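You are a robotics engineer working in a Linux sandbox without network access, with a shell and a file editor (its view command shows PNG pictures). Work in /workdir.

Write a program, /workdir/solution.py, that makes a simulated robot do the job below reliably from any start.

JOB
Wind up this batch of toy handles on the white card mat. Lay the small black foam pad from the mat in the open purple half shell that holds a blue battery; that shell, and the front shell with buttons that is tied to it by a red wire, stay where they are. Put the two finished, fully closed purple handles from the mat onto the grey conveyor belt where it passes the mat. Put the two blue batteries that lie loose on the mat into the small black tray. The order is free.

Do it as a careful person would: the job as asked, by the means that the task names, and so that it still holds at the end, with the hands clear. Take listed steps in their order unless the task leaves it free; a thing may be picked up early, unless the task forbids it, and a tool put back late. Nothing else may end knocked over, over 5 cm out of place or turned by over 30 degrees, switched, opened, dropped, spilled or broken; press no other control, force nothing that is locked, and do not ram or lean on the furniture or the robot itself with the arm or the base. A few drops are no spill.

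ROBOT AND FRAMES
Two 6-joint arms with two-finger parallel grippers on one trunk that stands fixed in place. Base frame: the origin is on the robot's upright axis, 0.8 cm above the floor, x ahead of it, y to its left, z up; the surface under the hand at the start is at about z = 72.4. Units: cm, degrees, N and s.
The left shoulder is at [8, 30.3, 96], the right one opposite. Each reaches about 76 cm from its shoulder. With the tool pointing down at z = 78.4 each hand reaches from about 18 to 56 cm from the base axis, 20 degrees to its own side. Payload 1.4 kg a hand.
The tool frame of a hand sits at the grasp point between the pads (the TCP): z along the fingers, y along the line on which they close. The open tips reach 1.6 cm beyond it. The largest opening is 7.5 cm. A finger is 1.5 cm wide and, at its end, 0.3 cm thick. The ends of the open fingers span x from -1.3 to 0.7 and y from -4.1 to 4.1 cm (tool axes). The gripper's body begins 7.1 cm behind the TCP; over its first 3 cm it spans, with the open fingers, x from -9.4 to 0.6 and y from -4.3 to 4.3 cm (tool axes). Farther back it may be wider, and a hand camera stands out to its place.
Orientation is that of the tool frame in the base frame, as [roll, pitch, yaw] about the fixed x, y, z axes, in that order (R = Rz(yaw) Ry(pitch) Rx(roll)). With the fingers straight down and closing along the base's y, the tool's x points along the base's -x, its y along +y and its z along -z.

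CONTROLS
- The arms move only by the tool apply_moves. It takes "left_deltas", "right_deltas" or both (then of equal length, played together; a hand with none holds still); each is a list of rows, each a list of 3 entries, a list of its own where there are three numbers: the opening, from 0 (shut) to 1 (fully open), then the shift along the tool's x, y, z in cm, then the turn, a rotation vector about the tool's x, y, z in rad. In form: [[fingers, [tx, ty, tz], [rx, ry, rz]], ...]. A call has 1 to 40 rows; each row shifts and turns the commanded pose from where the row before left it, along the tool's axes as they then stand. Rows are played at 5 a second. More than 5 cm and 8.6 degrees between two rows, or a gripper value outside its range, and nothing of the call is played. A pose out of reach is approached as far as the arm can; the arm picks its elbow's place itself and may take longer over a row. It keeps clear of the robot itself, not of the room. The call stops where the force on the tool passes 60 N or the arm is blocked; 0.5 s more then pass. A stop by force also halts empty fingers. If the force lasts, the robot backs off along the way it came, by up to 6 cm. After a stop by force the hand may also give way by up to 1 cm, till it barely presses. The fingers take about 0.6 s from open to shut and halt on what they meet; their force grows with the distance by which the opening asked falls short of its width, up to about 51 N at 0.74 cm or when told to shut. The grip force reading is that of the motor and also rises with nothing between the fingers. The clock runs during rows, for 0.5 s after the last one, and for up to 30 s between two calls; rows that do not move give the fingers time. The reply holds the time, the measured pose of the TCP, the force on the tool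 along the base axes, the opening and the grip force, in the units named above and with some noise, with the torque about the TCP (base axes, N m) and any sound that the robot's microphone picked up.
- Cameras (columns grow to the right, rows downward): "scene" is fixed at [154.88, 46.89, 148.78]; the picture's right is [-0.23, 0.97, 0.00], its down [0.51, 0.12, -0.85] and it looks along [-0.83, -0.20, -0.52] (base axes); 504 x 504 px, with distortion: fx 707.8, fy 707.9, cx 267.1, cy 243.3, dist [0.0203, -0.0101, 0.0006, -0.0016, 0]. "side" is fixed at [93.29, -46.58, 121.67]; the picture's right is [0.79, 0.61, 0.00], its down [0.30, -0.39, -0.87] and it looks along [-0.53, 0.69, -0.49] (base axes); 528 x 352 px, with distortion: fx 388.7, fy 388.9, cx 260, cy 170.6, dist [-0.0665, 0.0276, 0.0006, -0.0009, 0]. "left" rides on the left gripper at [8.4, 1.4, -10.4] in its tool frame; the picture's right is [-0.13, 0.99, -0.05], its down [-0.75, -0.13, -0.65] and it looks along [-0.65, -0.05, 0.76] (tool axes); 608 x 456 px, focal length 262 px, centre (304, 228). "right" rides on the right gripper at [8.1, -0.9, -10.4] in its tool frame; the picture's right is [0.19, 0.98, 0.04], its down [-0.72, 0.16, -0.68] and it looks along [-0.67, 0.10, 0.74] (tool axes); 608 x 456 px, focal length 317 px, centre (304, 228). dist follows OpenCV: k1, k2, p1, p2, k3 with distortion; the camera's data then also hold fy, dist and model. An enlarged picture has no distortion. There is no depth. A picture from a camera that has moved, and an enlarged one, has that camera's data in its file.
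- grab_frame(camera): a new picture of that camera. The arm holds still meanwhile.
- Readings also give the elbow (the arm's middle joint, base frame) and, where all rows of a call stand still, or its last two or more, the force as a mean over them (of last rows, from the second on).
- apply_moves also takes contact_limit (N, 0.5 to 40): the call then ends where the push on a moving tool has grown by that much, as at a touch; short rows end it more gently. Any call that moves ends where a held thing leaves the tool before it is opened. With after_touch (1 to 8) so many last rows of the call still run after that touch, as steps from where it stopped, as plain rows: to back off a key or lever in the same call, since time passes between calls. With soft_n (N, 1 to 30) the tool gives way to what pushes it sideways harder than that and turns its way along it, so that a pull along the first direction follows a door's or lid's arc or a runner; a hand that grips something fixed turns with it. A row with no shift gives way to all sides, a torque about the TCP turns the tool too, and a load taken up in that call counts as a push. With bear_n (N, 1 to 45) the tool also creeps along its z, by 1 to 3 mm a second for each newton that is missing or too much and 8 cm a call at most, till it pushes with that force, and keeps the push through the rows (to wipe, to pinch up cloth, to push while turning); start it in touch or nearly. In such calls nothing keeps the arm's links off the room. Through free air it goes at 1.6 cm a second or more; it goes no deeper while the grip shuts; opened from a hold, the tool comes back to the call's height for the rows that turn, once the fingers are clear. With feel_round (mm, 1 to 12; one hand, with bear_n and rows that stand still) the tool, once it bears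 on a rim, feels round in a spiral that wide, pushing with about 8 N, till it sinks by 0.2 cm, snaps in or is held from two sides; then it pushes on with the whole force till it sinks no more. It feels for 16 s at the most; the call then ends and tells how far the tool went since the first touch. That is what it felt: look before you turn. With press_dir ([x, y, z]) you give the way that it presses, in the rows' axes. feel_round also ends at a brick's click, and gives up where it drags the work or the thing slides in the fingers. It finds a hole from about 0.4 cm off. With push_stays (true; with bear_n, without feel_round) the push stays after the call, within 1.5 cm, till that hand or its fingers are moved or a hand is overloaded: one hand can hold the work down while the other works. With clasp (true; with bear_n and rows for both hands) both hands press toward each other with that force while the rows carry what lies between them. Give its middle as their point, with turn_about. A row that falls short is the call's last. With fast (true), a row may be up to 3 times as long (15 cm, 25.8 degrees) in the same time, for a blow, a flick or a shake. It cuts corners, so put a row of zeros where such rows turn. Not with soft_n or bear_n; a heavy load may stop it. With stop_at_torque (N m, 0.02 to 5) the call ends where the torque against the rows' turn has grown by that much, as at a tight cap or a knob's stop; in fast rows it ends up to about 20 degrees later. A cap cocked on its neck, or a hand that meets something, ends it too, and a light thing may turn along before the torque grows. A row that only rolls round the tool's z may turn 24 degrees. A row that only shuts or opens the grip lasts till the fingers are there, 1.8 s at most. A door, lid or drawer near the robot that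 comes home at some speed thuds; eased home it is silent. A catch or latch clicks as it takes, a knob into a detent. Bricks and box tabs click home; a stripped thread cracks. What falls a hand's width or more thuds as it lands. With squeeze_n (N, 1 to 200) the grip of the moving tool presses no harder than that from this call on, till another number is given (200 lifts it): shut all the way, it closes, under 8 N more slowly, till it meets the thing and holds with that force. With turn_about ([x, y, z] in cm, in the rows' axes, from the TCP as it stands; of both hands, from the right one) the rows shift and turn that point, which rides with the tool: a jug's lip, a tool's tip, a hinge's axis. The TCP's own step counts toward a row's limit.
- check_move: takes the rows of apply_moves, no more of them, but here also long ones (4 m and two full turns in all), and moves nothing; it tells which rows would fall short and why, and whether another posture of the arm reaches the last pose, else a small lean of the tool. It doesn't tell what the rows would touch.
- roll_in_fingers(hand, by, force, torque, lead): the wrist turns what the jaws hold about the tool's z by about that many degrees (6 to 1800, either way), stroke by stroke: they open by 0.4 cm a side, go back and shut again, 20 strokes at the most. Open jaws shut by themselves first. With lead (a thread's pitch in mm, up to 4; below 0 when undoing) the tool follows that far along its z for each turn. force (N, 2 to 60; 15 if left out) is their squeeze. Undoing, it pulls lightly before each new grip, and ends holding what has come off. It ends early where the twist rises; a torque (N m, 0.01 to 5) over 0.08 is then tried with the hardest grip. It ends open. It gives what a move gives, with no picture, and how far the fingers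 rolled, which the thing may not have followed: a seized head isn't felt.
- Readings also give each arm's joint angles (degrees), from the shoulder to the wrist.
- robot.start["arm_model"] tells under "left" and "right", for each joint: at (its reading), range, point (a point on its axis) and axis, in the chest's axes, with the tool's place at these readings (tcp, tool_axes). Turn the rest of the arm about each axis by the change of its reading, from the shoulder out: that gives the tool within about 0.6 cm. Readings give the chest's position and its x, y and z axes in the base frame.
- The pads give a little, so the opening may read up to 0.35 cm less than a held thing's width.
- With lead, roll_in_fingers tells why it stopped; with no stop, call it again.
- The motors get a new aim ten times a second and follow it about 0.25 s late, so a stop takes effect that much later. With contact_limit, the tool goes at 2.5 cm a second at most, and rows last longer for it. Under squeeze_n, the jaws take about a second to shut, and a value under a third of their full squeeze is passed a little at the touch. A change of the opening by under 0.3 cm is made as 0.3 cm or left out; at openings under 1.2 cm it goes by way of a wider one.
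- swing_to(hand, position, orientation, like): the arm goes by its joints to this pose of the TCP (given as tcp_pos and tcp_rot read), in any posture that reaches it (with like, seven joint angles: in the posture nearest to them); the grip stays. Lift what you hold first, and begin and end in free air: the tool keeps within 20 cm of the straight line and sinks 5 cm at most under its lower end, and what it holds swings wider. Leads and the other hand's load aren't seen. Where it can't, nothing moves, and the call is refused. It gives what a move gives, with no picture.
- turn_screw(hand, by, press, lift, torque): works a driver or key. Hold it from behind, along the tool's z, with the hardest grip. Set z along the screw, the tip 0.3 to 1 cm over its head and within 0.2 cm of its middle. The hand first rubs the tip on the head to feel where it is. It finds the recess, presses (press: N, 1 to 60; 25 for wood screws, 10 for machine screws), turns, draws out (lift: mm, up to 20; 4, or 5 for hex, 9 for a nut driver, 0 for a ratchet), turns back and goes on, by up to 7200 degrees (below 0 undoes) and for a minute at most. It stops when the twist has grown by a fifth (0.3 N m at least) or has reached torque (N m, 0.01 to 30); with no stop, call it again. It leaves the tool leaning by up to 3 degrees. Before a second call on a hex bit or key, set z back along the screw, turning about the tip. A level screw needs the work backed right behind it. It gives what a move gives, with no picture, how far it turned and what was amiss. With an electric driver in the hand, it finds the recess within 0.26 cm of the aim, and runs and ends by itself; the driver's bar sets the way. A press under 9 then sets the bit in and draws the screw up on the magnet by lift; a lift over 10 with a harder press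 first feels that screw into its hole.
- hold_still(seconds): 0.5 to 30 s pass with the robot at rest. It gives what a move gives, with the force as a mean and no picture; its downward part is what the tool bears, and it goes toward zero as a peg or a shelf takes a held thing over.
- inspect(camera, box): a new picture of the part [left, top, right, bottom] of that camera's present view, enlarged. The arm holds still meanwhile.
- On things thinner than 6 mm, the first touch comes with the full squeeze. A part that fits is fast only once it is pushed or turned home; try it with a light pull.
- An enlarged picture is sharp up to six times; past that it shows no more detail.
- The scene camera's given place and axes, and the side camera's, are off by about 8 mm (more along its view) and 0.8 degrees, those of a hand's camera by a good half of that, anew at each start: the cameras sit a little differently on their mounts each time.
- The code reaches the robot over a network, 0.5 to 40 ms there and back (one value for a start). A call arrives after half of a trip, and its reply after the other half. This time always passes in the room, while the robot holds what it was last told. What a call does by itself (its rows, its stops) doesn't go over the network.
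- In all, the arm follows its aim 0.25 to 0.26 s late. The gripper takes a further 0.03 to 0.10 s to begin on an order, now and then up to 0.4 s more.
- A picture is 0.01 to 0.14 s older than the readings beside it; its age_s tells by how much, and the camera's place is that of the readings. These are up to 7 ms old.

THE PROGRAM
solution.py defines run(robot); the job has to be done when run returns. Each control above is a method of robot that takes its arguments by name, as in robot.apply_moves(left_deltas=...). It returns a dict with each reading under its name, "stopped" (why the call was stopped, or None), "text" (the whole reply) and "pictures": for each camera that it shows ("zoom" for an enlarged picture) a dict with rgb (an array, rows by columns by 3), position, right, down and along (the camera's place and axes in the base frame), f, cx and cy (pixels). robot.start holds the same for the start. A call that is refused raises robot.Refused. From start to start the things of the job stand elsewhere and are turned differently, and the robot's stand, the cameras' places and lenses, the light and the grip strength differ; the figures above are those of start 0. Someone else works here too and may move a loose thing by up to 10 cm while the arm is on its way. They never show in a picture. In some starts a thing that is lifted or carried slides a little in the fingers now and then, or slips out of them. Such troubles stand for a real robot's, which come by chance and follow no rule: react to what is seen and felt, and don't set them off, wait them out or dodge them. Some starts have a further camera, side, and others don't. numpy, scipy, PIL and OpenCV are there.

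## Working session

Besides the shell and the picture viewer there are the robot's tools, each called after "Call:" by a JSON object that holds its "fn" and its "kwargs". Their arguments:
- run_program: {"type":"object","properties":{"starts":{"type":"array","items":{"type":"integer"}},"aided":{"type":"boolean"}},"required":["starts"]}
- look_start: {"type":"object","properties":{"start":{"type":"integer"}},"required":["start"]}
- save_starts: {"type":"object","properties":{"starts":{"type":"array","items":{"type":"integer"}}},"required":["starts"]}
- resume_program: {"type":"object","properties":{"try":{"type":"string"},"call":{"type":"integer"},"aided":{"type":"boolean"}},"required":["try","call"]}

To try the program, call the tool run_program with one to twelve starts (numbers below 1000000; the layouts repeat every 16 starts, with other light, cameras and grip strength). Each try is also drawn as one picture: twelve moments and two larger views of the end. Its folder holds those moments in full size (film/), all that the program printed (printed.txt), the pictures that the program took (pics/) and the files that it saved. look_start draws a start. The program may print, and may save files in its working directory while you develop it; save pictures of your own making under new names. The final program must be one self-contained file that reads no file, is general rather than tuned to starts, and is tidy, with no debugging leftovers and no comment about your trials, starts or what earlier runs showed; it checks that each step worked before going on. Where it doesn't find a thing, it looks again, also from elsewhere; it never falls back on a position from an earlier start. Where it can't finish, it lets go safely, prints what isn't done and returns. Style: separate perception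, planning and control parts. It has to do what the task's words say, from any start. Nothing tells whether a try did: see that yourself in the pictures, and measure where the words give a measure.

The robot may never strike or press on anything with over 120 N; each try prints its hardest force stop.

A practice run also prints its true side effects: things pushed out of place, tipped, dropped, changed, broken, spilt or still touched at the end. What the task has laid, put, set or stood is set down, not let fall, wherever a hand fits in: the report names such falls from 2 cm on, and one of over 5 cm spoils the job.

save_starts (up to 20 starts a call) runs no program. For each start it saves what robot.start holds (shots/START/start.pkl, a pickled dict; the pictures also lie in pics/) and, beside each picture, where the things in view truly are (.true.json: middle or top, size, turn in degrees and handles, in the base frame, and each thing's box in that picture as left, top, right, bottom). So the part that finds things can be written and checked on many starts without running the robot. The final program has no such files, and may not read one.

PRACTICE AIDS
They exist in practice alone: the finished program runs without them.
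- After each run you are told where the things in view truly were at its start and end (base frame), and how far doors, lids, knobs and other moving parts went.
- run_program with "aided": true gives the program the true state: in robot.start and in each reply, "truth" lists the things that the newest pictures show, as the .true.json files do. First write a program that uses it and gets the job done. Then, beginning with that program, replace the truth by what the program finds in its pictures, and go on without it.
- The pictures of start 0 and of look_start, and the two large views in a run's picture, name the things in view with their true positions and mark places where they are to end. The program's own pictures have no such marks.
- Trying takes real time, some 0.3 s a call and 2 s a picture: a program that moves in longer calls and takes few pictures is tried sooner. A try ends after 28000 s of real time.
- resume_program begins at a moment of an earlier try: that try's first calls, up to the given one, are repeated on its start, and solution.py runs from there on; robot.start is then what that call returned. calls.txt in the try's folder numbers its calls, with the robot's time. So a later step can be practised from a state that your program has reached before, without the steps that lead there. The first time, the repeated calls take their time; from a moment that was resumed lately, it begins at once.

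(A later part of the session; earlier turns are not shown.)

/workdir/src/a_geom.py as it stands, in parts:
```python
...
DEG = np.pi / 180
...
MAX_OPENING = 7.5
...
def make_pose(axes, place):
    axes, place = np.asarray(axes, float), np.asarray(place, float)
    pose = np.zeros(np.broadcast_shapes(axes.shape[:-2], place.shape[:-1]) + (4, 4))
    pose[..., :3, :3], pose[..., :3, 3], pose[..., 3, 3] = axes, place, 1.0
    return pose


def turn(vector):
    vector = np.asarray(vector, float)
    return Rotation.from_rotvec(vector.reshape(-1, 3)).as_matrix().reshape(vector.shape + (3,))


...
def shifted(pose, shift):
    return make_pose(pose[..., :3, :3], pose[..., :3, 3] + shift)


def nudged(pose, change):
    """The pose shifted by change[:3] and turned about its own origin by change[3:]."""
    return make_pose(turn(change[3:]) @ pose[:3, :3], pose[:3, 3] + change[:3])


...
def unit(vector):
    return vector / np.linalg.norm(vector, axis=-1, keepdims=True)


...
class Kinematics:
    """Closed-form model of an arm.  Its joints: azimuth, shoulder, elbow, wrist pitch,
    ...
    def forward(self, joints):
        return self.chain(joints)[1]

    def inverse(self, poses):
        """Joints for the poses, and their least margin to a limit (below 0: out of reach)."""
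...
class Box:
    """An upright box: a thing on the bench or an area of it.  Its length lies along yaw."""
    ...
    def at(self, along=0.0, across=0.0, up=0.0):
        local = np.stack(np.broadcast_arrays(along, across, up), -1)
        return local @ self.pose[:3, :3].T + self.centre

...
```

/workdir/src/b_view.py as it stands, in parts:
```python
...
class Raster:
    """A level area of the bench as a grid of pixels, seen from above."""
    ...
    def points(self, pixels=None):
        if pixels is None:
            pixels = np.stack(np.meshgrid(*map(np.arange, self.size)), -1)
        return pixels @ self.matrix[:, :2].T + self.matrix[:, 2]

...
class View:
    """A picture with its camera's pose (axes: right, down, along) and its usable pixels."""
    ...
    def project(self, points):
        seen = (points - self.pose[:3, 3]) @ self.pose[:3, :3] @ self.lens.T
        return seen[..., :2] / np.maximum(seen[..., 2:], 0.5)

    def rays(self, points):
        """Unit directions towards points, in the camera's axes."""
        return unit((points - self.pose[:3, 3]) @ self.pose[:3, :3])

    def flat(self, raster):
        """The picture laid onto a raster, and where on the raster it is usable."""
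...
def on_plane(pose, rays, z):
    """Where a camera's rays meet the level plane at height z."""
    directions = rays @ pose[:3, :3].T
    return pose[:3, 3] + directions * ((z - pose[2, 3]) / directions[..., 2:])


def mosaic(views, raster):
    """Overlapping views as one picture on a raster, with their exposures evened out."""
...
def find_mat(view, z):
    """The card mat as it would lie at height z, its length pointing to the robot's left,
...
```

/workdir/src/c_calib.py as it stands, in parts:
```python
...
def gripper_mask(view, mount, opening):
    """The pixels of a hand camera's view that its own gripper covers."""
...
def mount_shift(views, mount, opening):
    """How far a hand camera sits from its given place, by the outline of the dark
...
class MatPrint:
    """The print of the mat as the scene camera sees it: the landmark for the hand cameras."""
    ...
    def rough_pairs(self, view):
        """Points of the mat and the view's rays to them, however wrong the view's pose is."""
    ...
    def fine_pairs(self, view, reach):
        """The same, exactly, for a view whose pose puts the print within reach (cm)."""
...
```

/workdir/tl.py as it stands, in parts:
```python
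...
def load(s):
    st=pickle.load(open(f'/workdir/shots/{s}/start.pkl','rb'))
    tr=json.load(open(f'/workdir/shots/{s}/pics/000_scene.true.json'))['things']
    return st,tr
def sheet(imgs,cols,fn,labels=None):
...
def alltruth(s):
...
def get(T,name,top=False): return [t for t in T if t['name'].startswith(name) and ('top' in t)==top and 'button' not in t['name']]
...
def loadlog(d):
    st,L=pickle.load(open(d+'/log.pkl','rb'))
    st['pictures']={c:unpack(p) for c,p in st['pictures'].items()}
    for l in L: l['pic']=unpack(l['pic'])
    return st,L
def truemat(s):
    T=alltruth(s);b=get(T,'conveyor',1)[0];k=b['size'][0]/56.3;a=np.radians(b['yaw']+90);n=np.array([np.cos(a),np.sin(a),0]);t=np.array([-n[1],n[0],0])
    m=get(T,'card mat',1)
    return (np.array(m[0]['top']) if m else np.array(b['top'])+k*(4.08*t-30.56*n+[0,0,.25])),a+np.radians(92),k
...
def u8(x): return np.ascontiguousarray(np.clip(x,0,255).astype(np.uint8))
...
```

View /workdir/view/a.png

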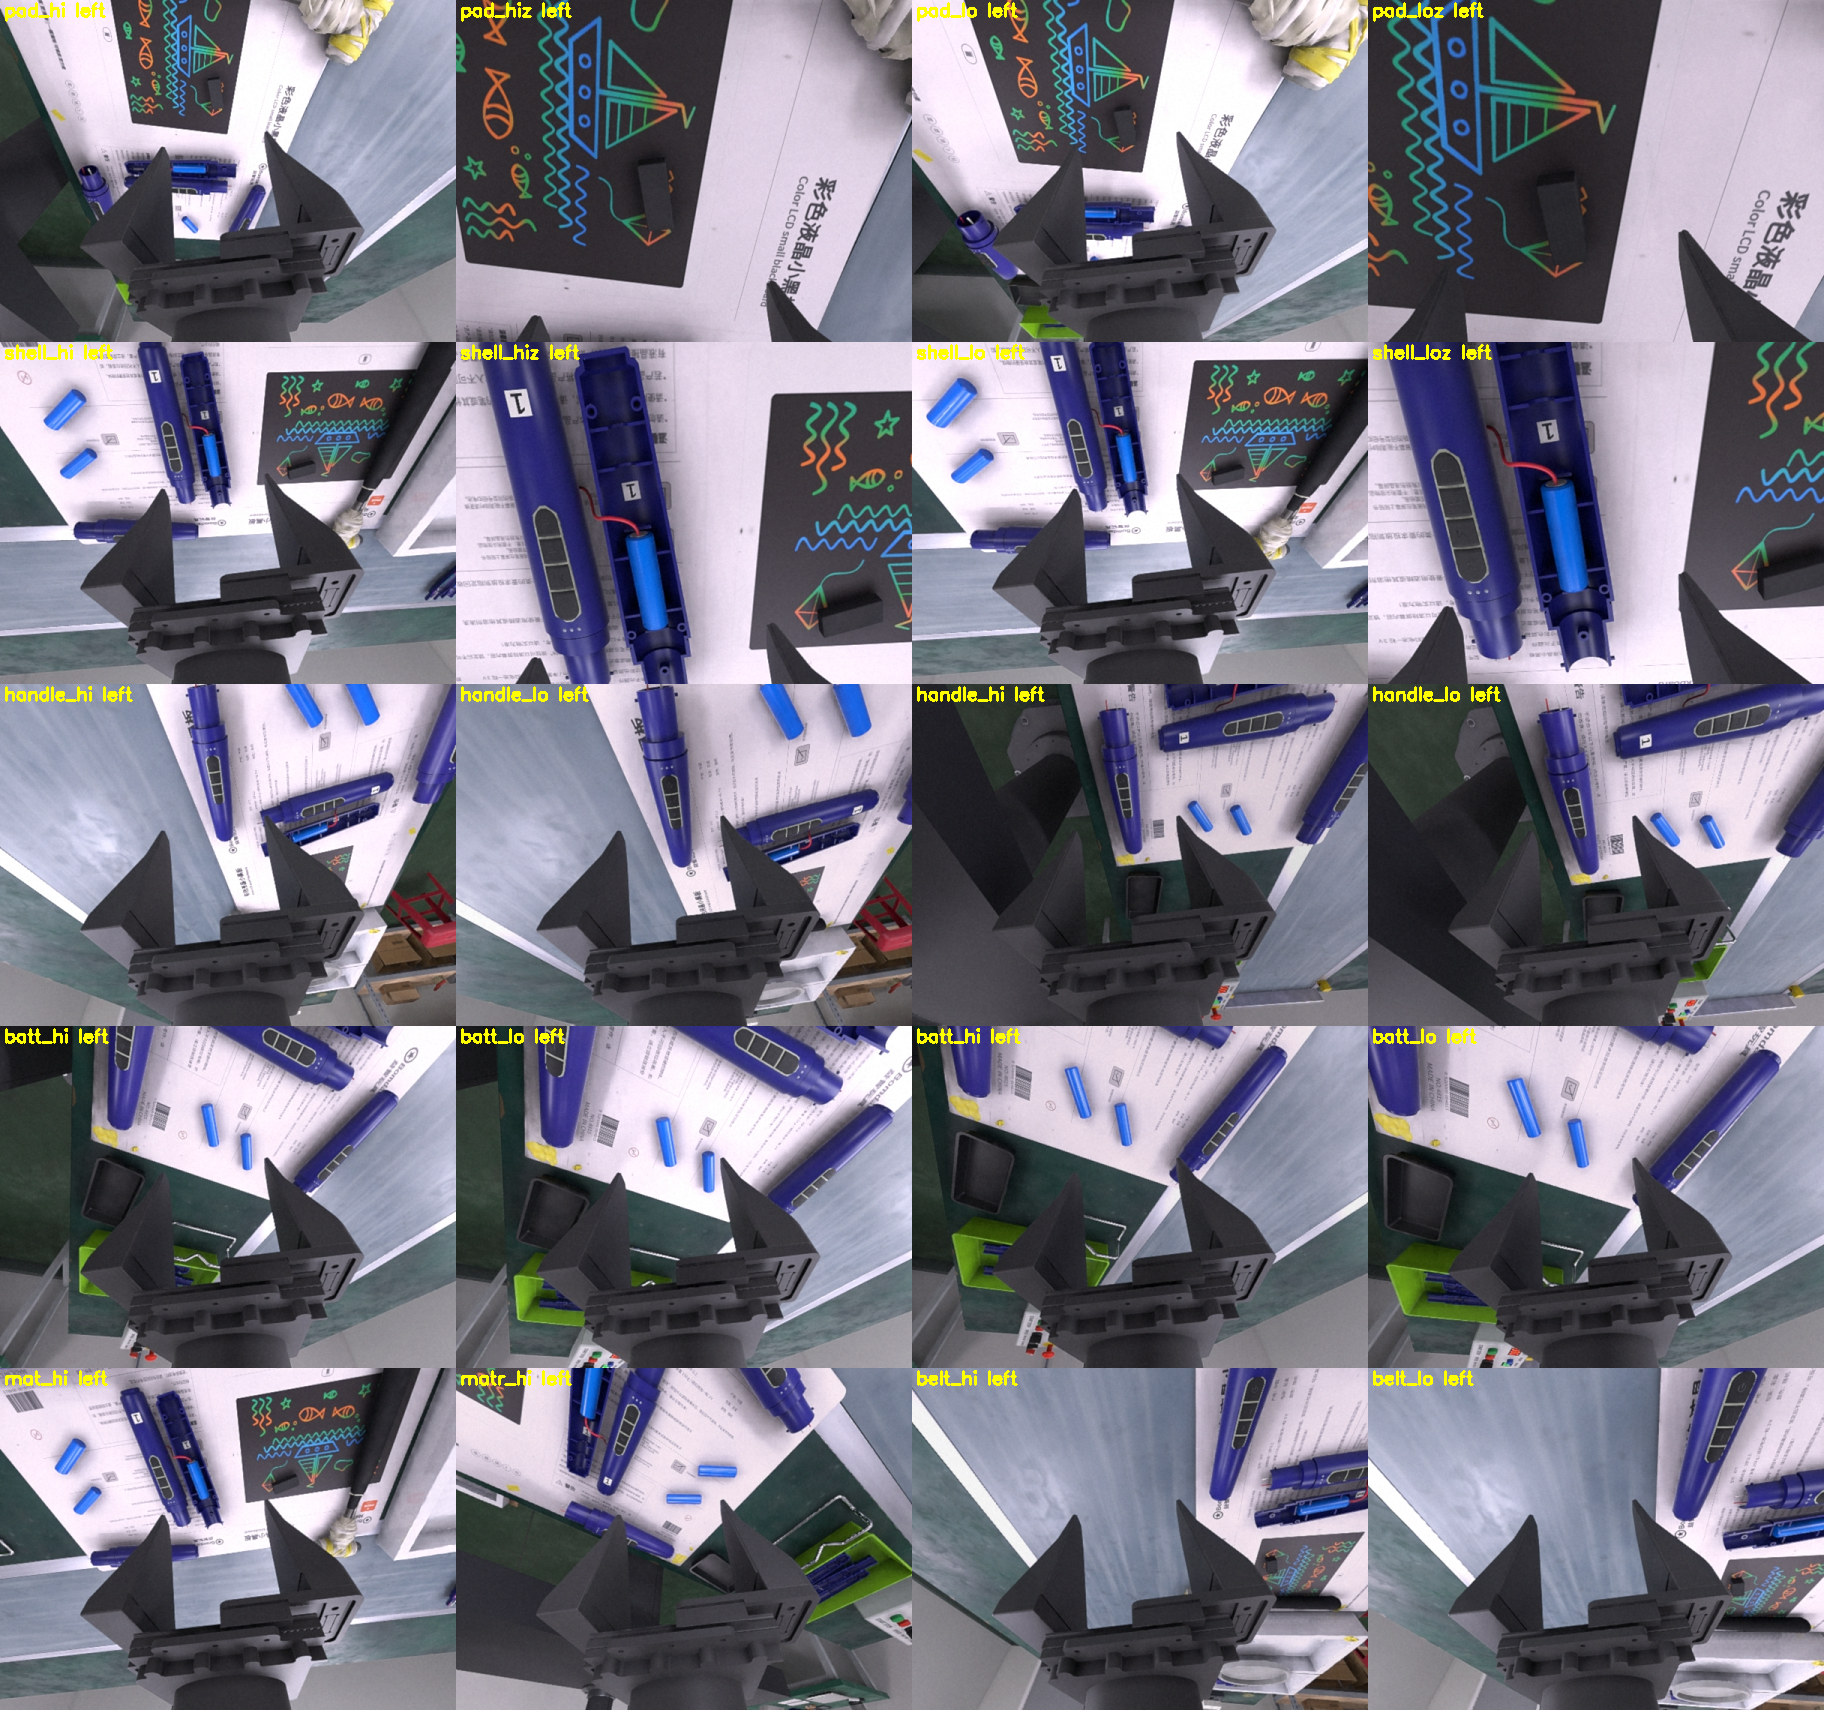

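```bash
cd /workdir && cat > t9.py <<'E'
from tl import *
import sys,time
for f in ('a_geom','b_view','c_calib'): exec(open(f'src/{f}.py').read())
O=pickle.load(open('view/pairs.pkl','rb'))
for s in [int(a) for a in sys.argv[1:]]:
    o=O[s];K={h:Kinematics(o['model'][h],np.array(o['chest'])) for h in o['M']}
    R=[r for r in o['rec'] if len(r['rays'])>=15]
    for r in R:
        r['q']=K[r['h']].inverse(r['read'])[0];i=np.linspace(0,len(r['rays'])-1,min(40,len(r['rays']))).astype(int);r['a']=r['srays'][i];r['b']=r['rays'][i]
    H=list(K)
    def un(x):
        return nudged(o['scene'],x[:6]*[1,1,1,DEG,DEG,DEG]),o['z']+x[6],{h:x[7+12*i:19+12*i] for i,h in enumerate(H)},x[31:].reshape(-1,6)
    def res(x):
        sc,z,A,N=un(x);out=[]
        for r,n in zip(R,N):
            a=A[r['h']];c=K[r['h']].forward(r['q']+(a[:6]+n)*DEG)@nudged(o['M'][r['h']][1],a[6:]*[1,1,1,DEG,DEG,DEG])
            P=on_plane(sc,r['a'],z);out.append(((unit((P-c[:3,3])@c[:3,:3])-r['b'])/0.002).ravel())
        return np.concatenate(out+[x[:6]/.8,x[7:31]/np.tile([2]*6+[.05]*3+[.3]*3,2),N.ravel()/0.4])
    t=time.time();sol=least_squares(res,np.zeros(31+6*len(R)),loss='soft_l1',max_nfev=20)
    sc,z,A,N=un(sol.x)
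    print('start',s,'scene',sol.x[:6],'dz',round(sol.x[6],2),'rms',np.sqrt(np.mean(sol.fun**2)).round(2),round(time.time()-t))
    for h in H: print(' ',h,A[h])
    for r,n in zip(R,N):
        T=K[r['h']].forward(r['q']+(A[r['h']][:6]+n)*DEG);T0=K[r['h']].forward(r['q']+(A[r['h']][:6])*DEG)
        print('   ',r['h'][0],r['tag'].ljust(9),len(r['rays']),(r['q']/DEG).round(),n,'tip',(T-r['read'])[:3,3],'resid',(T-T0)[:3,3])
E
python t9.py 0 2 11
```

```text
start 0 scene [-0.52 -0.14  1.8   0.14  0.13  0.02] dz -0.38 rms 0.25 3
  left [-0.37  0.41  0.59  1.26  0.61 -0.39 -0.01 -0.01  0.   -0.41  0.1  -0.17]
  right [-0.06  0.41  0.95  0.69 -0.58 -1.26  0.18 -0.01 -0.   -0.07  0.08 -0.32]
    l pad_hi    98 [  8.  27. 100.  52.  -0.  75.] [ 0.18 -0.06  0.01  0.05 -0.35 -0.02] tip [-0.98 -0.18 -0.39] resid [-0.03  0.01  0.01]
    l pad_lo    72 [  8.  37. 106.  37.  -0.  76.] [-0.    0.13 -0.34  0.2  -0.43 -0.09] tip [-0.94 -0.32 -0.36] resid [ 0.12 -0.11  0.  ]
    l shell_hi  100 [ -3.  29. 100.  51.   0. -16.] [ 0.1   0.11 -0.09 -0.27 -0.2  -0.05] tip [-0.83 -0.03 -0.36] resid [ 0.15 -0.02 -0.05]
    l shell_lo  89 [ -3.  32. 103.  43.   0. -17.] [ 0.12  0.02 -0.21 -0.01 -0.22 -0.01] tip [-0.89 -0.02 -0.28] resid [ 0.14 -0.01  0.05]
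    l handle_hi 58 [ -10.   49.   64.   66.   -0. -100.] [ 0.15 -0.14 -0.01 -0.02  0.2  -0.01] tip [-0.83  0.2  -0.56] resid [0.08 0.17 0.1 ]
    l handle_lo 45 [ -10.   53.   68.   58.   -0. -100.] [ 0.13 -0.01 -0.24  0.13  0.2  -0.  ] tip [-0.86  0.19 -0.54] resid [0.12 0.14 0.1 ]
    l handle_hi 22 [-40.  11. 124.  45.   0.  42.] [ 0.16  0.14  0.16  0.01  0.27 -0.03] tip [-0.78  0.84 -0.32] resid [-0.02  0.21 -0.09]
    l handle_lo 23 [-40.  16. 129.  33.   0.  44.] [-0.01  0.18  0.09 -0.04  0.3   0.16] tip [-0.83  0.81 -0.3 ] resid [-0.01  0.13 -0.08]
    l batt_hi   36 [-32.  32.  93.  54.   0.  19.] [-0.22  0.02  0.05 -0.01  0.29 -0.05] tip [-0.9   0.4  -0.35] resid [-0.05 -0.03 -0.02]
    l batt_lo   33 [-32.  37.  96.  46.   0.  18.] [-0.11 -0.    0.03  0.06  0.21  0.02] tip [-0.95  0.49 -0.3 ] resid [-0.04  0.01  0.  ]
    l batt_hi   24 [-28.  43.  75.  61.   0.  23.] [-0.22  0.03  0.07  0.03  0.1  -0.05] tip [-0.97  0.25 -0.42] resid [-0.1  -0.09 -0.04]
    l batt_lo   23 [-28.  48.  77.  55.  -0.  24.] [-0.19 -0.03  0.05  0.04  0.2  -0.05] tip [-0.98  0.32 -0.34] resid [-0.06 -0.05  0.02]
    l mat_hi    111 [  0.  25. 100.  55.  -0.  -6.] [-0.15  0.04 -0.   -0.14 -0.19 -0.01] tip [-0.89 -0.2  -0.34] resid [ 0.05 -0.14 -0.03]
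    l matr_hi   45 [-28.  23. 104.  53.  -0. 103.] [ 0.28 -0.02  0.31 -0.1   0.15  0.07] tip [-0.89  0.68 -0.56] resid [-0.04  0.26 -0.1 ]
    l belt_hi   63 [ -4.  64.  36.  69.   1. -98.] [-0.22 -0.11  0.24  0.24 -0.31 -0.  ] tip [-1.05 -0.41 -0.86] resid [-0.22 -0.29 -0.02]
    l belt_lo   51 [ -3.  66.  44.  60.   1. -98.] [-0.19 -0.21  0.02  0.24 -0.06 -0.05] tip [-0.98 -0.31 -0.65] resid [-0.07 -0.19  0.17]
    r tray_hi   16 [ 52.  32.  93.  54.  -0. -35.] [ 0.04  0.1   0.42  0.29 -0.13 -0.57] tip [-0.49 -1.18 -0.66] resid [-0.18 -0.31 -0.17]
start 2 scene [ 0.89  0.43 -0.17 -0.28 -0.87  0.44] dz 0.12 rms 0.26 3
  left [ 0.21  0.41 -0.44  0.45  0.69 -2.11  0.   -0.04 -0.24  0.36  0.07 -1.05]
  right [ 0.35 -0.02 -0.16 -0.35 -0.82  0.68 -0.01 -0.02 -0.   -0.38  0.08  0.35]
    l pad_hi    100 [-23.  48.  46.  82.  -4.  53.] [ 0.06 -0.09 -0.    0.14  0.07 -0.07] tip [-0.11  0.41 -0.02] resid [-0.03  0.08  0.08]
    l pad_lo    85 [-23.  49.  61.  66.  -4.  54.] [ 0.18 -0.   -0.14  0.18  0.04 -0.04] tip [-0.03  0.47 -0.03] resid [0.04 0.15 0.06]
    l shell_hi  99 [-32.  54.  37.  82.  -2. -37.] [-0.02  0.06 -0.03 -0.08  0.03 -0.14] tip [ 0.2   0.15 -0.2 ] resid [ 0.03 -0.04 -0.03]
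    l shell_lo  70 [-33.  52.  52.  69.  -1. -38.] [ 0.05  0.1   0.02 -0.11 -0.01 -0.07] tip [ 0.22  0.19 -0.25] resid [ 0.04  0.02 -0.09]
    l mat_hi    130 [-30.  49.  43.  82.  -1. -29.] [-0.28  0.07  0.02 -0.04  0.06 -0.17] tip [ 0.03 -0.01 -0.2 ] resid [-0.11 -0.19 -0.06]
    r handle_hi 84 [ 29.  55.  37.  59.   4. -41.] [ 0.01  0.05  0.09  0.1  -0.18 -0.07] tip [0.03 0.13 0.07] resid [-0.03 -0.07 -0.11]
    r handle_lo 64 [ 29.  55.  47.  48.   5. -41.] [ 0.03  0.11 -0.01  0.05 -0.13 -0.13] tip [0.06 0.19 0.07] resid [-0.02 -0.02 -0.11]
    r handle_hi 58 [ 48.  20.  93.  67.   0. -34.] [ 0.1   0.18 -0.11 -0.06 -0.05  0.22] tip [0.14 0.25 0.03] resid [ 0.    0.09 -0.05]
    r handle_lo 50 [ 48.  21. 100.  58.   0. -34.] [ 0.03  0.17 -0.18  0.01 -0.03  0.17] tip [0.18 0.24 0.06] resid [ 0.03  0.07 -0.02]
    r batt_hi   42 [22. 22. 90. 68.  0. 75.] [ 0.07 -0.17  0.05 -0.1  -0.04 -0.06] tip [0.24 0.13 0.1 ] resid [0.   0.03 0.08]
    r batt_lo   40 [23. 25. 96. 59.  0. 76.] [-0.07 -0.1   0.   -0.08 -0.07  0.01] tip [0.31 0.06 0.07] resid [ 0.07 -0.04  0.05]
    r batt_hi   83 [ 23.  42.  57.  80.  -0. -99.] [-0.16 -0.05  0.06  0.05  0.13  0.05] tip [ 0.13 -0.01  0.16] resid [-0.02 -0.11 -0.  ]
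    r batt_lo   66 [ 23.  42.  68.  69.  -0. -99.] [-0.1  -0.01 -0.01  0.07  0.06  0.1 ] tip [0.16 0.04 0.16] resid [-0.01 -0.07  0.  ]
    r tray_hi   24 [ 4. 39. 65. 77. -0.  5.] [ 0.06 -0.07 -0.01 -0.03  0.11 -0.12] tip [0.23 0.13 0.09] resid [0.02 0.06 0.05]
    r tray_lo   18 [ 4. 38. 75. 67. -0.  5.] [ 0.05 -0.07 -0.01 -0.02  0.07 -0.13] tip [0.24 0.11 0.09] resid [0.02 0.04 0.05]
    r matr_hi   111 [30. 43. 51. 80.  0. -7.] [ 0.05 -0.05  0.09 -0.04 -0.09  0.13] tip [0.11 0.18 0.08] resid [-0.02  0.01  0.  ]
start 11 scene [-0.19 -4.45  1.    0.07  0.1  -1.45] dz 0.38 rms 0.5 2
  left [-1.88 -0.05  0.85 -3.71  0.93 -0.84 -0.19  0.18 -0.62  0.57 -0.01 -1.24]
  right [-0.95  0.86 -0.98  2.99 -1.91 -1.43 -0.07  0.07 -0.06  0.03  0.45 -0.15]
    l pad_hi    102 [ -12.   47.   44.   77.   -1. -110.] [ 0.15  0.08 -0.17 -0.31 -0.39  0.27] tip [ 0.96 -1.69  0.07] resid [ 0.16 -0.02  0.09]
    l pad_lo    79 [ -12.   47.   61.   61.   -1. -111.] [ 0.03 -0.62  0.48 -0.35 -0.47  0.27] tip [ 0.66 -1.77  0.33] resid [-0.05 -0.11  0.36]
    l shell_hi  107 [-32.  52.  34.  70.   9. -33.] [-0.08  0.51 -0.18 -0.64  0.23 -0.07] tip [ 0.53 -2.2  -0.25] resid [ 0.25 -0.18 -0.29]
    l shell_lo  75 [-32.  49.  51.  56.  10. -33.] [-0.75 -0.31  0.35 -0.12  0.64 -0.49] tip [-0.14 -2.42  0.13] resid [-0.34 -0.44  0.11]
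    l mat_hi    112 [-27.  49.  38.  72.  -1. -24.] [-0.58  0.26  0.03 -0.5   0.57 -0.37] tip [ 0.42 -2.34 -0.27] resid [-0.01 -0.44 -0.21]
    r handle_hi 60 [ 41.  28.  74.  78.   0. -43.] [-0.2   0.14 -0.1  -0.1  -0.29 -0.22] tip [ 0.37 -1.6   0.11] resid [ 0.21 -0.12 -0.04]
    r handle_lo 24 [ 41.  29.  82.  68.  -0. -43.] [-0.24  0.11 -0.07 -0.12 -0.34 -0.2 ] tip [ 0.39 -1.63  0.13] resid [ 0.22 -0.16 -0.03]
    r batt_hi   48 [17. 47. 44. 70. -4. 14.] [-0.12 -0.    0.04  0.09 -0.13 -0.05] tip [-0.55 -1.85 -0.39] resid [-0.01 -0.15 -0.02]
    r batt_lo   34 [17. 44. 59. 58. -5. 14.] [-0.07  0.04 -0.16  0.24 -0.25 -0.08] tip [-0.5  -1.83 -0.33] resid [-0.   -0.14  0.04]
    r batt_hi   59 [  25.   52.   38.   73.   -3. -114.] [-0.22 -0.18  0.45  0.45  0.34 -0.09] tip [-0.5  -1.9  -0.67] resid [-0.24 -0.23 -0.18]
    r batt_lo   51 [  25.   50.   54.   59.   -3. -115.] [-0.14  0.16 -0.46  0.58  0.01 -0.11] tip [-0.25 -1.8  -0.44] resid [-0.01 -0.14  0.03]
    r tray_hi   35 [ 3. 40. 56. 80. -1.  6.] [ 0.37 -0.   -0.12  0.03  0.05  0.18] tip [-0.84 -1.1   0.01] resid [0.02 0.29 0.05]
    r tray_lo   29 [ 3. 39. 67. 70. -0.  6.] [ 0.27 -0.04 -0.07  0.12  0.19  0.18] tip [-0.88 -1.12  0.02] resid [-0.02  0.26  0.06]
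    r matr_hi   94 [26. 44. 41. 74.  3. -8.] [-0.05  0.01  0.05  0.17 -0.26 -0.19] tip [-0.24 -1.88 -0.44] resid [-0.02 -0.16 -0.04]
```

```bash
cd /workdir && cat >> src/c_calib.py <<'E'


class Eye:
    """A hand camera: its mount on the tool and the steady errors of the arm that bears it."""

    def __init__(self, kinematics, given_mount):
        self.kinematics, self.given_mount, self.mount = kinematics, given_mount, given_mount
        self.offsets, self.twist = np.zeros(6), np.zeros(3)

    def pose(self, joints):
        tool = self.kinematics.forward(joints + self.offsets)
        return tool @ make_pose(turn(self.twist), np.zeros(3)) @ self.mount


class Sighting:
    """A hand camera's view, with the joint readings and the joints' slack at that moment."""

    def __init__(self, eye, view, opening):
        self.eye, self.view, self.opening = eye, view, opening
        self.joints = eye.kinematics.inverse(view.pose @ np.linalg.inv(eye.given_mount))[0]
        self.reset()

    def reset(self):
        self.slack = np.zeros(6)
        self.scene_rays = self.rays = np.zeros((0, 3))
        self.view.pose = self.eye.pose(self.joints)
        self.view.usable = np.float32(~gripper_mask(self.view, self.eye.mount, self.opening))

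    def misses(self, slack, points, rays):
        """By how many standard errors the rays miss the points."""
        view = replace(self.view, pose=self.eye.pose(self.joints + slack))
        return (view.rays(points) - rays) / 0.002


class Bench:
    """The common frame of all cameras: the mat, as the scene camera sees it."""

    def __init__(self, overview, tiles, mat, white):
        self.given_pose, self.overview, self.tiles = overview.pose, overview, tiles
        self.mat, self.white = mat, white
        self.print = MatPrint(tiles, mat, white)

    @property
    def z(self):
        return self.mat.centre[2]

    def locate(self, sighting, rough=False):
        """Correct a sighting's pose by the print in it.  Tells whether that worked."""
        doubt = (4.0 if rough else 0.4) * DEG
        if rough:
            self.aim(sighting, *self.print.rough_pairs(sighting.view), doubt, 8.0)
        self.aim(sighting, *self.print.fine_pairs(sighting.view, 2.0 if rough else 1.0), doubt, 3.0)
        self.aim(sighting, *self.print.fine_pairs(sighting.view, 0.4), doubt, 2.0)
        return len(sighting.rays) > 0

    def aim(self, sighting, points, rays, doubt, tolerance):
        if len(points) < 10:
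            return
        slack = doubt * least_squares(
            lambda x: np.r_[sighting.misses(doubt * x, points, rays).ravel(), x],
            sighting.slack / doubt, loss="soft_l1", f_scale=tolerance, max_nfev=40).x
        good = np.linalg.norm(sighting.misses(slack, points, rays), axis=1) < tolerance
        if good.sum() >= 10 and np.linalg.norm(slack) < 7 * doubt:
            sighting.slack, sighting.view.pose = slack, sighting.eye.pose(sighting.joints + slack)
            sighting.scene_rays, sighting.rays = self.overview.rays(points[good]), rays[good]

    def adjust(self, sightings):
        """Fit the scene camera's pose, the bench's height and the arms' errors together."""
        sightings = [sighting for sighting in sightings if len(sighting.rays)]
        eyes = list(dict.fromkeys(sighting.eye for sighting in sightings))
        ends = np.cumsum([3, 3, 1, 9 * len(eyes)])

        def adopt(x):
            shift, twist, rise, errors, slacks = np.split(x, ends)
            for eye, error in zip(eyes, errors.reshape(-1, 9)):
                eye.offsets, eye.twist = 1.5 * DEG * error[:6], 0.6 * DEG * error[6:]
            change = np.r_[self.given_pose[:3, :3] @ (shift * [0.8, 0.8, 2.0]), 0.8 * DEG * twist]
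            return (nudged(self.given_pose, change), self.z + 10 * rise[0],
                    0.3 * DEG * slacks.reshape(-1, 6))

        def residuals(x):
            pose, z, slacks = adopt(x)
            return np.concatenate([x] + [
                sighting.misses(slack, on_plane(pose, sighting.scene_rays, z), sighting.rays).ravel()
                for sighting, slack in zip(sightings, slacks)])

        pose, z, _ = adopt(least_squares(residuals, np.zeros(ends[-1] + 6 * len(sightings)),
                                         method="lm", xtol=1e-4, ftol=1e-5).x)
        left, right = on_plane(pose, self.overview.rays(self.mat.at(np.array([10.0, -10.0]))), z)
        along = (left - right) / 20
        self.mat = Box((left + right) / 2, np.arctan2(along[1], along[0]),
                       *np.linalg.norm(along) * np.array([self.mat.length, self.mat.width]))
        for view in [self.overview] + self.tiles:
            view.pose = pose
        self.print = MatPrint(self.tiles, self.mat, self.white)

    def calibrate(self, sightings):
        """Settle the frame, the camera mounts and the arms' errors from a round of views."""
        for eye in {sighting.eye for sighting in sightings}:
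            views = [sighting.view for sighting in sightings if sighting.eye is eye]
            eye.mount = shifted(eye.given_mount, mount_shift(views, eye.given_mount, MAX_OPENING))
        for stage in range(3):
            if stage:
                self.adjust(sightings)
            for sighting in sightings:
                sighting.reset()
                self.locate(sighting, rough=not stage)
E
cat > t10.py <<'E'
from tl import *
import sys,time
for f in ('a_geom','b_view','c_calib'): exec(open(f'src/{f}.py').read())
for d in sorted(glob.glob('runs/00[45]_*'))[int(sys.argv[1])::2]:
    s=int(d.split('start')[1]);st,L=loadlog(d);z=truemat(s)[0][2];t=time.time()
    sv=View.of(L[0]['pic']);mat,white=find_mat(sv,79.);tiles=[View.of(l['pic']) for l in L if l['tag']=='tile']
    B=Bench(sv,tiles,mat,white)
    E={h:Eye(Kinematics(st['arm_model'][h],np.array(st['chest position'])),np.linalg.inv(tool(st,h))@View.of(st['pictures'][h]).pose) for h in('left','right')}
    S=[]
    for l in L:
        if l['tag'][-3:] in('_hi','_lo'):
            x=Sighting(E[l['cam']],View.of(l['pic']),7.5);x.tag=l['tag'];x.zoom=None;x.h=l['cam'];S.append(x)
        elif l['tag'][-3:] in('hiz','loz'):
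            S[-1].zoom=View.of(l['pic']);assert np.allclose(l['pic']['along'],prev['pic']['along'],atol=2e-3)
        prev=l
    f=[x for x in S if x.tag=='mat_hi'][0];ok=B.locate(f,True);n=len(f.rays);B.adjust([f]);z1=B.z
    B.calibrate([x for x in S if x.tag in('mat_hi','matr_hi','pad_hi','batt_hi','shell_hi')])
    t=time.time()-t
    for x in S:
        x.reset();B.locate(x)
        if x.zoom: x.zoom.pose=x.view.pose;x.zoom.usable=np.float32(~gripper_mask(x.zoom,x.eye.mount,7.5))
    print(s,ok,n,'z',z,round(z1-z,2),round(B.z-z,2),'mat',B.mat.centre-truemat(s)[0],round(B.mat.width/truemat(s)[2],1),'t',round(t),' '.join(f"{x.tag[:2]}{len(x.rays)}/{np.linalg.norm(x.slack)/DEG:.1f}" for x in S),flush=True)
    def pk(v): return None if v is None else (v.rgb.astype(np.uint8),v.pose,v.lens,v.usable>0)
    pickle.dump(dict(mat=B.mat.__dict__,white=B.white,overview=pk(B.overview),tiles=[pk(v) for v in B.tiles],S=[(x.tag,x.h,pk(x.view),pk(x.zoom)) for x in S]),open(f'view/cal{s}.pkl','wb'))
E
export OMP_NUM_THREADS=1 OPENBLAS_NUM_THREADS=1; (python t10.py 0 & python t10.py 1; wait)
```

```text
11 False 0 z 84.08552397868561 -5.09 -5.09 mat [-4.33  2.32 -5.09] 33.7 t 6 pa0/0.0 pa0/0.0 sh0/0.0 sh0/0.0 ma0/0.0 ha0/0.0 ha0/0.0 ha0/0.0 ha0/0.0 ba0/0.0 ba0/0.0 ba0/0.0 ba0/0.0 tr0/0.0 tr0/0.0 ma0/0.0 be0/0.0 be0/0.0
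4 True 132 z 84.68507992895205 -0.21 -0.53 mat [-1.23 -0.12 -0.53] 32.5 t 6 pa105/0.4 pa73/1.2 sh115/0.2 sh99/0.4 ha44/2.0 ha27/0.9 ha46/0.7 ha39/0.7 ba95/0.5 ba76/0.7 ba44/0.6 ba29/1.5 tr0/0.0 tr19/0.6 ma125/0.3 ma104/0.1 be0/0.0 be0/0.0
0 False 0 z 72.5 6.5 6.5 mat [13.3  1.6  6.5] 28.5 t 4 pa0/0.0 pa0/0.0 sh0/0.0 sh0/0.0 ha0/0.0 ha0/0.0 ha0/0.0 ha0/0.0 ba0/0.0 ba0/0.0 ba0/0.0 ba0/0.0 ma0/0.0 ma0/0.0 be0/0.0 be0/0.0 tr0/0.0 tr0/0.0
1 False 0 z 74.8 4.2 -0.66 mat [-0.78  0.16 -0.66] 32.4 t 5 pa115/0.4 pa85/0.7 sh119/0.2 sh91/0.4 ha29/0.5 ha27/0.7 ha80/0.8 ha63/0.7 ba41/0.2 ba28/0.4 ba27/0.3 ba26/0.5 ma123/0.3 ma74/0.2 be31/1.5 be12/0.6 tr0/0.0 tr0/0.0
13 True 125 z 81.17353463587922 -0.61 -0.22 mat [-0.4   0.75 -0.22] 31.8 t 6 pa112/0.1 pa94/0.3 sh111/0.2 sh73/0.3 ha31/0.4 ha22/0.4 ha22/0.4 ha17/0.3 ma118/0.2 ma62/0.2 be43/1.1 be0/0.0 ba44/0.2 ba39/0.2 ba54/0.2 ba47/0.2 tr34/0.7 tr26/1.1
14 False 0 z 83.58507992895204 -4.59 -4.59 mat [-7.28 -1.2  -4.59] 34.6 t 7 pa0/0.0 pa0/0.0 sh0/0.0 sh0/0.0 ha0/0.0 ha0/0.0 ha0/0.0 ha0/0.0 ba0/0.0 ba0/0.0 ba0/0.0 ba0/0.0 ma0/0.0 ma0/0.0 be0/0.0 be0/0.0 tr0/0.0 tr0/0.0
15 True 114 z 82.8 0.2 0.11 mat [ 0.62 -0.23  0.11] 32.3 t 6 pa89/0.7 pa64/0.7 sh98/0.3 sh69/0.4 ha32/0.9 ha24/0.9 ha30/0.6 ha17/0.4 ba42/0.5 ba29/0.5 ba60/0.3 ba40/0.4 ma104/0.3 ma49/0.5 be0/0.0 be0/0.0 tr14/1.0 tr10/1.7
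19 True 65 z 71.8 0.5 0.47 mat [0.06 0.43 0.47] 32.4 t 5 pa108/0.3 pa77/0.3 sh79/0.1 sh75/0.2 ha45/0.5 ha35/0.7 ha61/0.5 ha41/0.5 ba44/0.1 ba40/0.2 ba35/0.1 ba29/0.2 ma86/0.3 ma60/0.1 be35/0.6 be23/0.6 tr24/1.9 tr25/2.3
2 False 0 z 80.97353463587922 -1.97 0.72 mat [ 1.04 -1.06  0.72] 32.1 t 6 pa13/0.7 pa12/1.7 sh50/1.9 sh34/1.9 ma25/1.1 ha75/0.4 ha48/0.5 ha59/0.8 ha50/0.9 ba43/0.4 ba39/0.6 ba75/0.3 ba61/0.3 tr21/0.6 tr15/0.5 ma104/0.1 be0/0.0 be0/0.0
5 False 0 z 74.0 5.0 0.88 mat [ 0.63 -0.61  0.88] 30.6 t 5 pa118/1.1 pa90/1.4 sh115/0.2 sh89/0.3 ha33/0.8 ha32/0.6 ba34/0.3 ba27/0.3 ma122/0.5 ma65/0.5 be15/0.9 be0/0.0 ha15/0.6 ha15/1.1 ba28/0.1 ba24/0.3 tr47/0.6 tr37/0.9
6 True 118 z 81.1739786856128 0.01 -0.24 mat [ 0.31 -0.61 -0.24] 32.3 t 6 pa112/0.2 pa83/0.4 sh101/0.1 sh77/0.2 ma117/0.2 ma48/0.2 be13/0.2 be0/0.0 ha25/0.5 ha15/0.5 ha64/0.6 ha46/0.7 ba84/0.2 ba61/0.3 ba72/0.2 ba40/0.4 tr44/0.4 tr30/0.3
7 True 152 z 84.38507992895204 -1.19 -0.68 mat [-1.1   0.65 -0.68] 32.3 t 6 pa57/0.5 pa106/0.6 sh133/0.4 sh97/0.5 ha44/0.6 ha17/0.5 ha48/0.6 ha39/0.6 ba51/0.4 ba47/0.6 ba30/1.4 ba30/0.4 tr0/0.0 tr0/0.0 ma156/0.4 ma72/0.7 be0/0.0 be0/0.0
8 True 90 z 82.27886323268206 -0.11 0.22 mat [ 0.94 -0.42  0.22] 31.8 t 5 pa93/0.5 pa68/0.6 sh83/0.1 sh60/0.2 ha20/0.6 ha13/0.7 ha0/0.0 ha0/0.0 ba30/0.2 ba27/0.2 ba34/0.2 ba31/0.3 ma92/0.2 ma43/0.3 be14/0.4 be0/0.0 tr0/0.0 tr0/0.0
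9 True 124 z 82.78108348134991 0.55 0.62 mat [ 0.92 -0.17  0.62] 31.3 t 6 pa98/0.7 pa75/0.9 sh88/0.1 sh62/0.3 ha40/0.5 ha16/0.6 ha31/0.5 ha22/0.5 ba28/0.4 ba20/0.5 ba42/0.4 ba43/0.4 ma122/0.3 ma63/0.3 be0/0.0 be0/0.0 tr0/0.0 tr0/0.0
```

```bash
cd /workdir && python - <<'E'
s=open('src/c_calib.py').read()
i=s.index('class Eye:')
s=s[:i]+'''class Eye:
    """A hand camera: its mount on the tool and the steady errors of the arm that bears it."""

    def __init__(self, kinematics, given_mount):
        self.kinematics, self.given_mount, self.mount = kinematics, given_mount, given_mount
        self.offsets, self.twist = np.zeros(6), np.zeros(3)

    @property
    def true_mount(self):
        return make_pose(turn(self.twist), np.zeros(3)) @ self.mount

    def pose(self, joints):
        return self.kinematics.forward(joints + self.offsets) @ self.true_mount


class Sighting:
    """A hand camera's view with its joint readings, and its rays to marks of the mat's print."""

    def __init__(self, eye, view, opening):
        self.eye, self.view, self.opening = eye, view, opening
        self.joints = eye.kinematics.inverse(view.pose @ np.linalg.inv(eye.given_mount))[0]
        self.reset()

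    def reset(self):
        self.scene_rays = self.rays = np.zeros((0, 3))
        self.view.pose = self.eye.pose(self.joints)
        self.view.usable = np.float32(~gripper_mask(self.view, self.eye.mount, self.opening))

    @property
    def tool(self):
        return self.view.pose @ np.linalg.inv(self.eye.true_mount)

    def misses(self, pose, points, rays):
        """By how many standard errors the rays of a camera at that pose miss the points."""
        return (replace(self.view, pose=pose).rays(points) - rays) / 0.002


class Bench:
    """The common frame of all cameras: the mat, as the scene camera sees it."""

    SLACK = np.repeat([0.2, 0.4 * DEG], 3)      # of a hand camera on a calibrated arm
    DOUBT = np.repeat([8.0, 4.0 * DEG], 3)      # the same before the calibration

    def __init__(self, overview, tiles, mat, white):
        self.given_pose, self.overview, self.tiles = overview.pose, overview, tiles
        self.mat, self.white = mat, white
        self.print = MatPrint(tiles, mat, white)

    @property
    def z(self):
        return self.mat.centre[2]

    def locate(self, sighting, rough=False):
        """Correct a sighting's pose by the print in it.  Tells whether that worked."""
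        doubt = self.DOUBT if rough else self.SLACK
        if rough:
            self.aim(sighting, *self.print.rough_pairs(sighting.view), doubt, 8.0)
        self.aim(sighting, *self.print.fine_pairs(sighting.view, 2.0 if rough else 1.0), doubt, 3.0)
        self.aim(sighting, *self.print.fine_pairs(sighting.view, 0.4), doubt, 2.0)
        return len(sighting.rays) > 0

    def aim(self, sighting, points, rays, doubt, tolerance):
        if len(points) < 10:
            return
        expected = sighting.eye.pose(sighting.joints)
        change = least_squares(
            lambda x: np.r_[x, sighting.misses(nudged(expected, doubt * x), points, rays).ravel()],
            np.zeros(6), loss="soft_l1", f_scale=tolerance, max_nfev=60).x
        pose = nudged(expected, doubt * change)
        good = np.linalg.norm(sighting.misses(pose, points, rays), axis=1) < tolerance
        if good.sum() >= 10 and np.linalg.norm(change) < 7:
            sighting.view.pose = pose
            sighting.scene_rays, sighting.rays = self.overview.rays(points[good]), rays[good]

    def adjust(self, sightings):
        """Fit the scene camera's pose, the bench's height and the arms' errors together."""
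        sightings = [sighting for sighting in sightings if len(sighting.rays)]
        eyes = list(dict.fromkeys(sighting.eye for sighting in sightings))
        ends = np.cumsum([3, 3, 1, 9 * len(eyes)])

        def adopt(x):
            shift, twist, rise, errors, slacks = np.split(x, ends)
            for eye, error in zip(eyes, errors.reshape(-1, 9)):
                eye.offsets, eye.twist = 1.5 * DEG * error[:6], 0.6 * DEG * error[6:]
            change = np.r_[self.given_pose[:3, :3] @ (shift * [0.8, 0.8, 2.0]), 0.8 * DEG * twist]
            return (nudged(self.given_pose, change), self.z + 10 * rise[0],
                    self.SLACK * slacks.reshape(-1, 6))

        def residuals(x):
            pose, z, slacks = adopt(x)
            return np.concatenate([x] + [
                sighting.misses(nudged(sighting.eye.pose(sighting.joints), slack),
                                on_plane(pose, sighting.scene_rays, z), sighting.rays).ravel()
                for sighting, slack in zip(sightings, slacks)])

        pose, z, _ = adopt(least_squares(residuals, np.zeros(ends[-1] + 6 * len(sightings)),
                                         method="lm", xtol=1e-4, ftol=1e-5).x)
        left, right = on_plane(pose, self.overview.rays(self.mat.at(np.array([10.0, -10.0]))), z)
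        along = (left - right) / 20
        self.mat = Box((left + right) / 2, np.arctan2(along[1], along[0]),
                       *np.linalg.norm(along) * np.array([self.mat.length, self.mat.width]))
        for view in [self.overview] + self.tiles:
            view.pose = pose
        self.print = MatPrint(self.tiles, self.mat, self.white)

    def calibrate(self, sightings):
        """Settle the frame, the camera mounts and the arms' errors from a round of views."""
        for eye in {sighting.eye for sighting in sightings}:
            views = [sighting.view for sighting in sightings if sighting.eye is eye]
            eye.mount = shifted(eye.given_mount, mount_shift(views, eye.given_mount, MAX_OPENING))
        for stage in range(3):
            if stage:
                self.adjust(sightings)
            for sighting in sightings:
                sighting.reset()
                self.locate(sighting, rough=not stage)
'''
open('src/c_calib.py','w').write(s)
s=open('t10.py').read()
s=s.replace("{np.linalg.norm(x.slack)/DEG:.1f}","{(x.tool-x.eye.kinematics.forward(x.joints+x.eye.offsets))[2,3]*10:.0f},{np.linalg.norm((x.tool-x.eye.kinematics.forward(x.joints+x.eye.offsets))[:2,3])*10:.0f}")
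open('t10.py','w').write(s)
E
export OMP_NUM_THREADS=1 OPENBLAS_NUM_THREADS=1; (python t10.py 0 & python t10.py 1; wait)
```

```text
4 True 133 z 84.68507992895205 -0.18 -0.48 mat [-1.22 -0.28 -0.48] 32.4 t 6 pa107/-3,1 pa72/-4,3 sh115/-1,1 sh98/-1,1 ha41/-2,7 ha23/-1,2 ha43/1,4 ha35/1,5 ba87/2,3 ba65/2,4 ba42/2,3 ba30/2,5 tr0/0,0 tr16/2,3 ma127/-1,1 ma104/1,1 be0/0,0 be0/0,0
11 True 122 z 84.08552397868561 1.21 -0.01 mat [ 0.59 -0.6  -0.01] 32.2 t 7 pa107/1,3 pa82/3,6 sh112/-2,1 sh81/2,6 ma114/-2,2 ha61/1,4 ha24/1,4 ha0/0,0 ha0/0,0 ba51/1,3 ba37/1,3 ba63/0,1 ba55/2,4 tr36/2,6 tr31/1,6 ma101/1,1 be0/0,0 be0/0,0
0 True 96 z 72.5 -1.75 -1.06 mat [-0.42 -0.48 -1.06] 32.2 t 5 pa104/-0,0 pa76/-1,4 sh107/-0,1 sh96/0,2 ha79/2,0 ha56/2,1 ha28/-3,2 ha29/-3,2 ba39/0,0 ba39/0,1 ba28/1,1 ba30/1,1 ma116/-0,2 ma53/-1,2 be68/2,6 be58/3,3 tr0/0,0 tr0/0,0
1 True 113 z 74.8 -0.46 -0.71 mat [-0.8   0.16 -0.71] 32.4 t 6 pa108/1,1 pa81/0,4 sh115/1,1 sh86/1,1 ha31/-2,1 ha27/-2,2 ha78/1,4 ha62/1,3 ba39/-0,1 ba27/1,1 ba25/-2,1 ba25/-1,1 ma119/0,2 ma76/-0,1 be0/0,0 be0/0,0 tr0/0,0 tr0/0,0
13 True 124 z 81.17353463587922 -0.59 -0.27 mat [-0.38  0.69 -0.27] 31.8 t 6 pa117/1,1 pa95/0,2 sh105/0,1 sh71/-0,1 ha29/-1,2 ha23/-1,2 ha18/-1,3 ha14/-2,3 ma117/-0,1 ma61/-0,1 be41/-1,8 be0/0,0 ba40/-0,1 ba36/-1,0 ba53/-1,2 ba47/-1,2 tr29/-1,4 tr21/-0,4
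14 True 180 z 83.58507992895204 -0.08 0.02 mat [-0.49 -0.1   0.02] 32.3 t 7 pa129/1,0 pa101/2,1 sh120/1,1 sh88/0,1 ha64/-0,2 ha39/0,2 ha18/-1,4 ha13/-1,1 ba59/-1,1 ba42/-2,2 ba27/0,2 ba21/-0,1 ma146/0,1 ma63/-1,1 be0/0,0 be0/0,0 tr0/0,0 tr0/0,0
15 True 114 z 82.8 0.19 0.27 mat [ 0.5  -0.27  0.27] 32.3 t 6 pa88/1,1 pa65/1,1 sh99/1,1 sh70/1,1 ha29/-2,1 ha23/-1,1 ha28/1,1 ha16/0,1 ba41/-2,2 ba29/-1,2 ba58/0,0 ba37/0,1 ma98/1,1 ma46/-1,0 be0/0,0 be0/-0,0 tr13/-0,5 tr10/-1,7
19 True 65 z 71.8 0.5 0.48 mat [0.06 0.48 0.48] 32.4 t 5 pa112/0,1 pa77/0,0 sh83/-0,0 sh78/0,0 ha51/2,1 ha41/2,1 ha63/-2,3 ha45/-2,3 ba46/0,1 ba43/1,1 ba35/-0,0 ba30/0,1 ma89/0,2 ma61/0,0 be40/-2,4 be22/-1,4 tr28/8,5 tr20/7,6
5 True 99 z 74.0 0.87 0.62 mat [ 0.79 -0.22  0.62] 31.2 t 5 pa122/1,0 pa94/1,2 sh116/0,1 sh91/1,2 ha28/-0,1 ha30/0,1 ba36/-0,1 ba27/0,1 ma123/-0,1 ma62/-1,1 be16/-1,2 be10/-1,2 ha15/2,2 ha15/2,1 ba29/0,0 ba24/1,1 tr47/2,3 tr36/4,2
2 True 113 z 80.97353463587922 0.1 0.08 mat [0.25 0.43 0.08] 32.3 t 6 pa104/1,1 pa87/1,2 sh94/-0,1 sh72/-1,1 ma130/-0,1 ha78/-1,2 ha51/-1,2 ha61/-1,4 ha53/-1,4 ba45/1,1 ba44/0,1 ba78/-0,1 ba65/-0,0 tr23/0,2 tr16/0,1 ma118/-0,0 be0/0,0 be0/0,0
7 True 152 z 84.38507992895204 -1.14 -0.88 mat [-0.98  0.66 -0.88] 32.3 t 5 pa57/-0,3 pa104/-2,3 sh130/-0,2 sh93/-1,3 ha43/-1,3 ha17/-1,3 ha45/-2,2 ha32/-2,3 ba51/2,2 ba46/0,4 ba31/-2,9 ba30/-2,1 tr0/0,0 tr0/0,0 ma146/-1,3 ma70/1,4 be0/0,0 be0/0,0
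6 True 118 z 81.1739786856128 0.02 -0.18 mat [ 0.29 -0.59 -0.18] 32.2 t 6 pa115/1,0 pa84/1,1 sh103/0,1 sh78/-0,1 ma113/-0,2 ma51/-1,1 be13/-0,2 be0/0,0 ha27/0,3 ha15/-0,3 ha65/-2,3 ha47/-2,4 ba84/0,1 ba61/0,2 ba69/0,0 ba41/-1,0 tr47/1,2 tr32/1,2
9 True 124 z 82.78108348134991 0.54 0.61 mat [ 0.86 -0.18  0.61] 31.3 t 5 pa101/1,1 pa75/2,3 sh92/1,1 sh68/1,0 ha42/0,2 ha18/1,3 ha31/-1,1 ha24/-1,1 ba28/-1,0 ba22/-1,1 ba44/-1,1 ba44/-1,2 ma123/1,1 ma67/-1,0 be0/0,0 be0/0,0 tr0/0,0 tr0/0,0
8 True 90 z 82.27886323268206 -0.11 0.24 mat [ 0.93 -0.46  0.24] 31.9 t 5 pa95/1,1 pa72/1,1 sh85/1,0 sh64/1,0 ha19/-2,1 ha12/-2,2 ha0/0,0 ha0/0,0 ba32/-1,0 ba29/-1,1 ba34/-1,1 ba33/-1,1 ma96/1,2 ma44/-1,0 be15/-0,3 be0/0,0 tr0/0,0 tr0/-0,0
```

```bash
cd /workdir && cat >> tl.py <<'E'
def loadcal(s,G):
    c=pickle.load(open(f'/workdir/view/cal{s}.pkl','rb'))
    def up(v): return None if v is None else G['View'](v[0].astype(np.float32),v[1],v[2],np.float32(v[3]))
    mat=G['Box'](**c['mat']);tm,ty,k=truemat(s)
    def tf(p): return np.array(p)-tm+mat.centre
    return mat,c['white'],up(c['overview']),[up(v) for v in c['tiles']],[(t,h,up(v),up(z)) for t,h,v,z in c['S']],tf,k
E
cat > t11.py <<'E'
from tl import *
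for f in ('a_geom','b_view','c_calib'): exec(open(f'src/{f}.py').read())
I=[]
for s in (0,2):
    mat,white,ov,tiles,S,tf,k=loadcal(s,globals());T=alltruth(s)
    H=get(T,'finished handle')
    V=[v for t,h,v,z in S if t=='handle_hi']
    for t in H:
        c=tf(t['centre']);R=Raster(Box(c,(t['yaw']+90)*DEG,22*k,8*k),36/k)
        v=min(V,key=lambda v:np.linalg.norm(v.project(c)-[304,130]));I.append(u8(v.flat(R)[0]))
    t=get(T,'toy handle')[0];c=tf(t['centre']);c[2]=mat.centre[2]+1.6*k;R=Raster(Box(c,(t['yaw']+90)*DEG,22*k,8*k),36/k)
    I.append(u8([v for t,h,v,z in S if t=='shell_hi'][0].flat(R)[0]*1.6));I.append(u8(mosaic(tiles,R)[0]*1.6))
for i in I:
    for x in range(0,22): cv2.line(i,(x*36,0),(x*36,8+8*(x==11)),(255,0,0))
    for y in range(0,8): cv2.line(i,(0,y*36),(8,y*36),(255,0,0))
sheet(I,2,'view/a.png')
E
python t11.py
```

```text
(no output)
```

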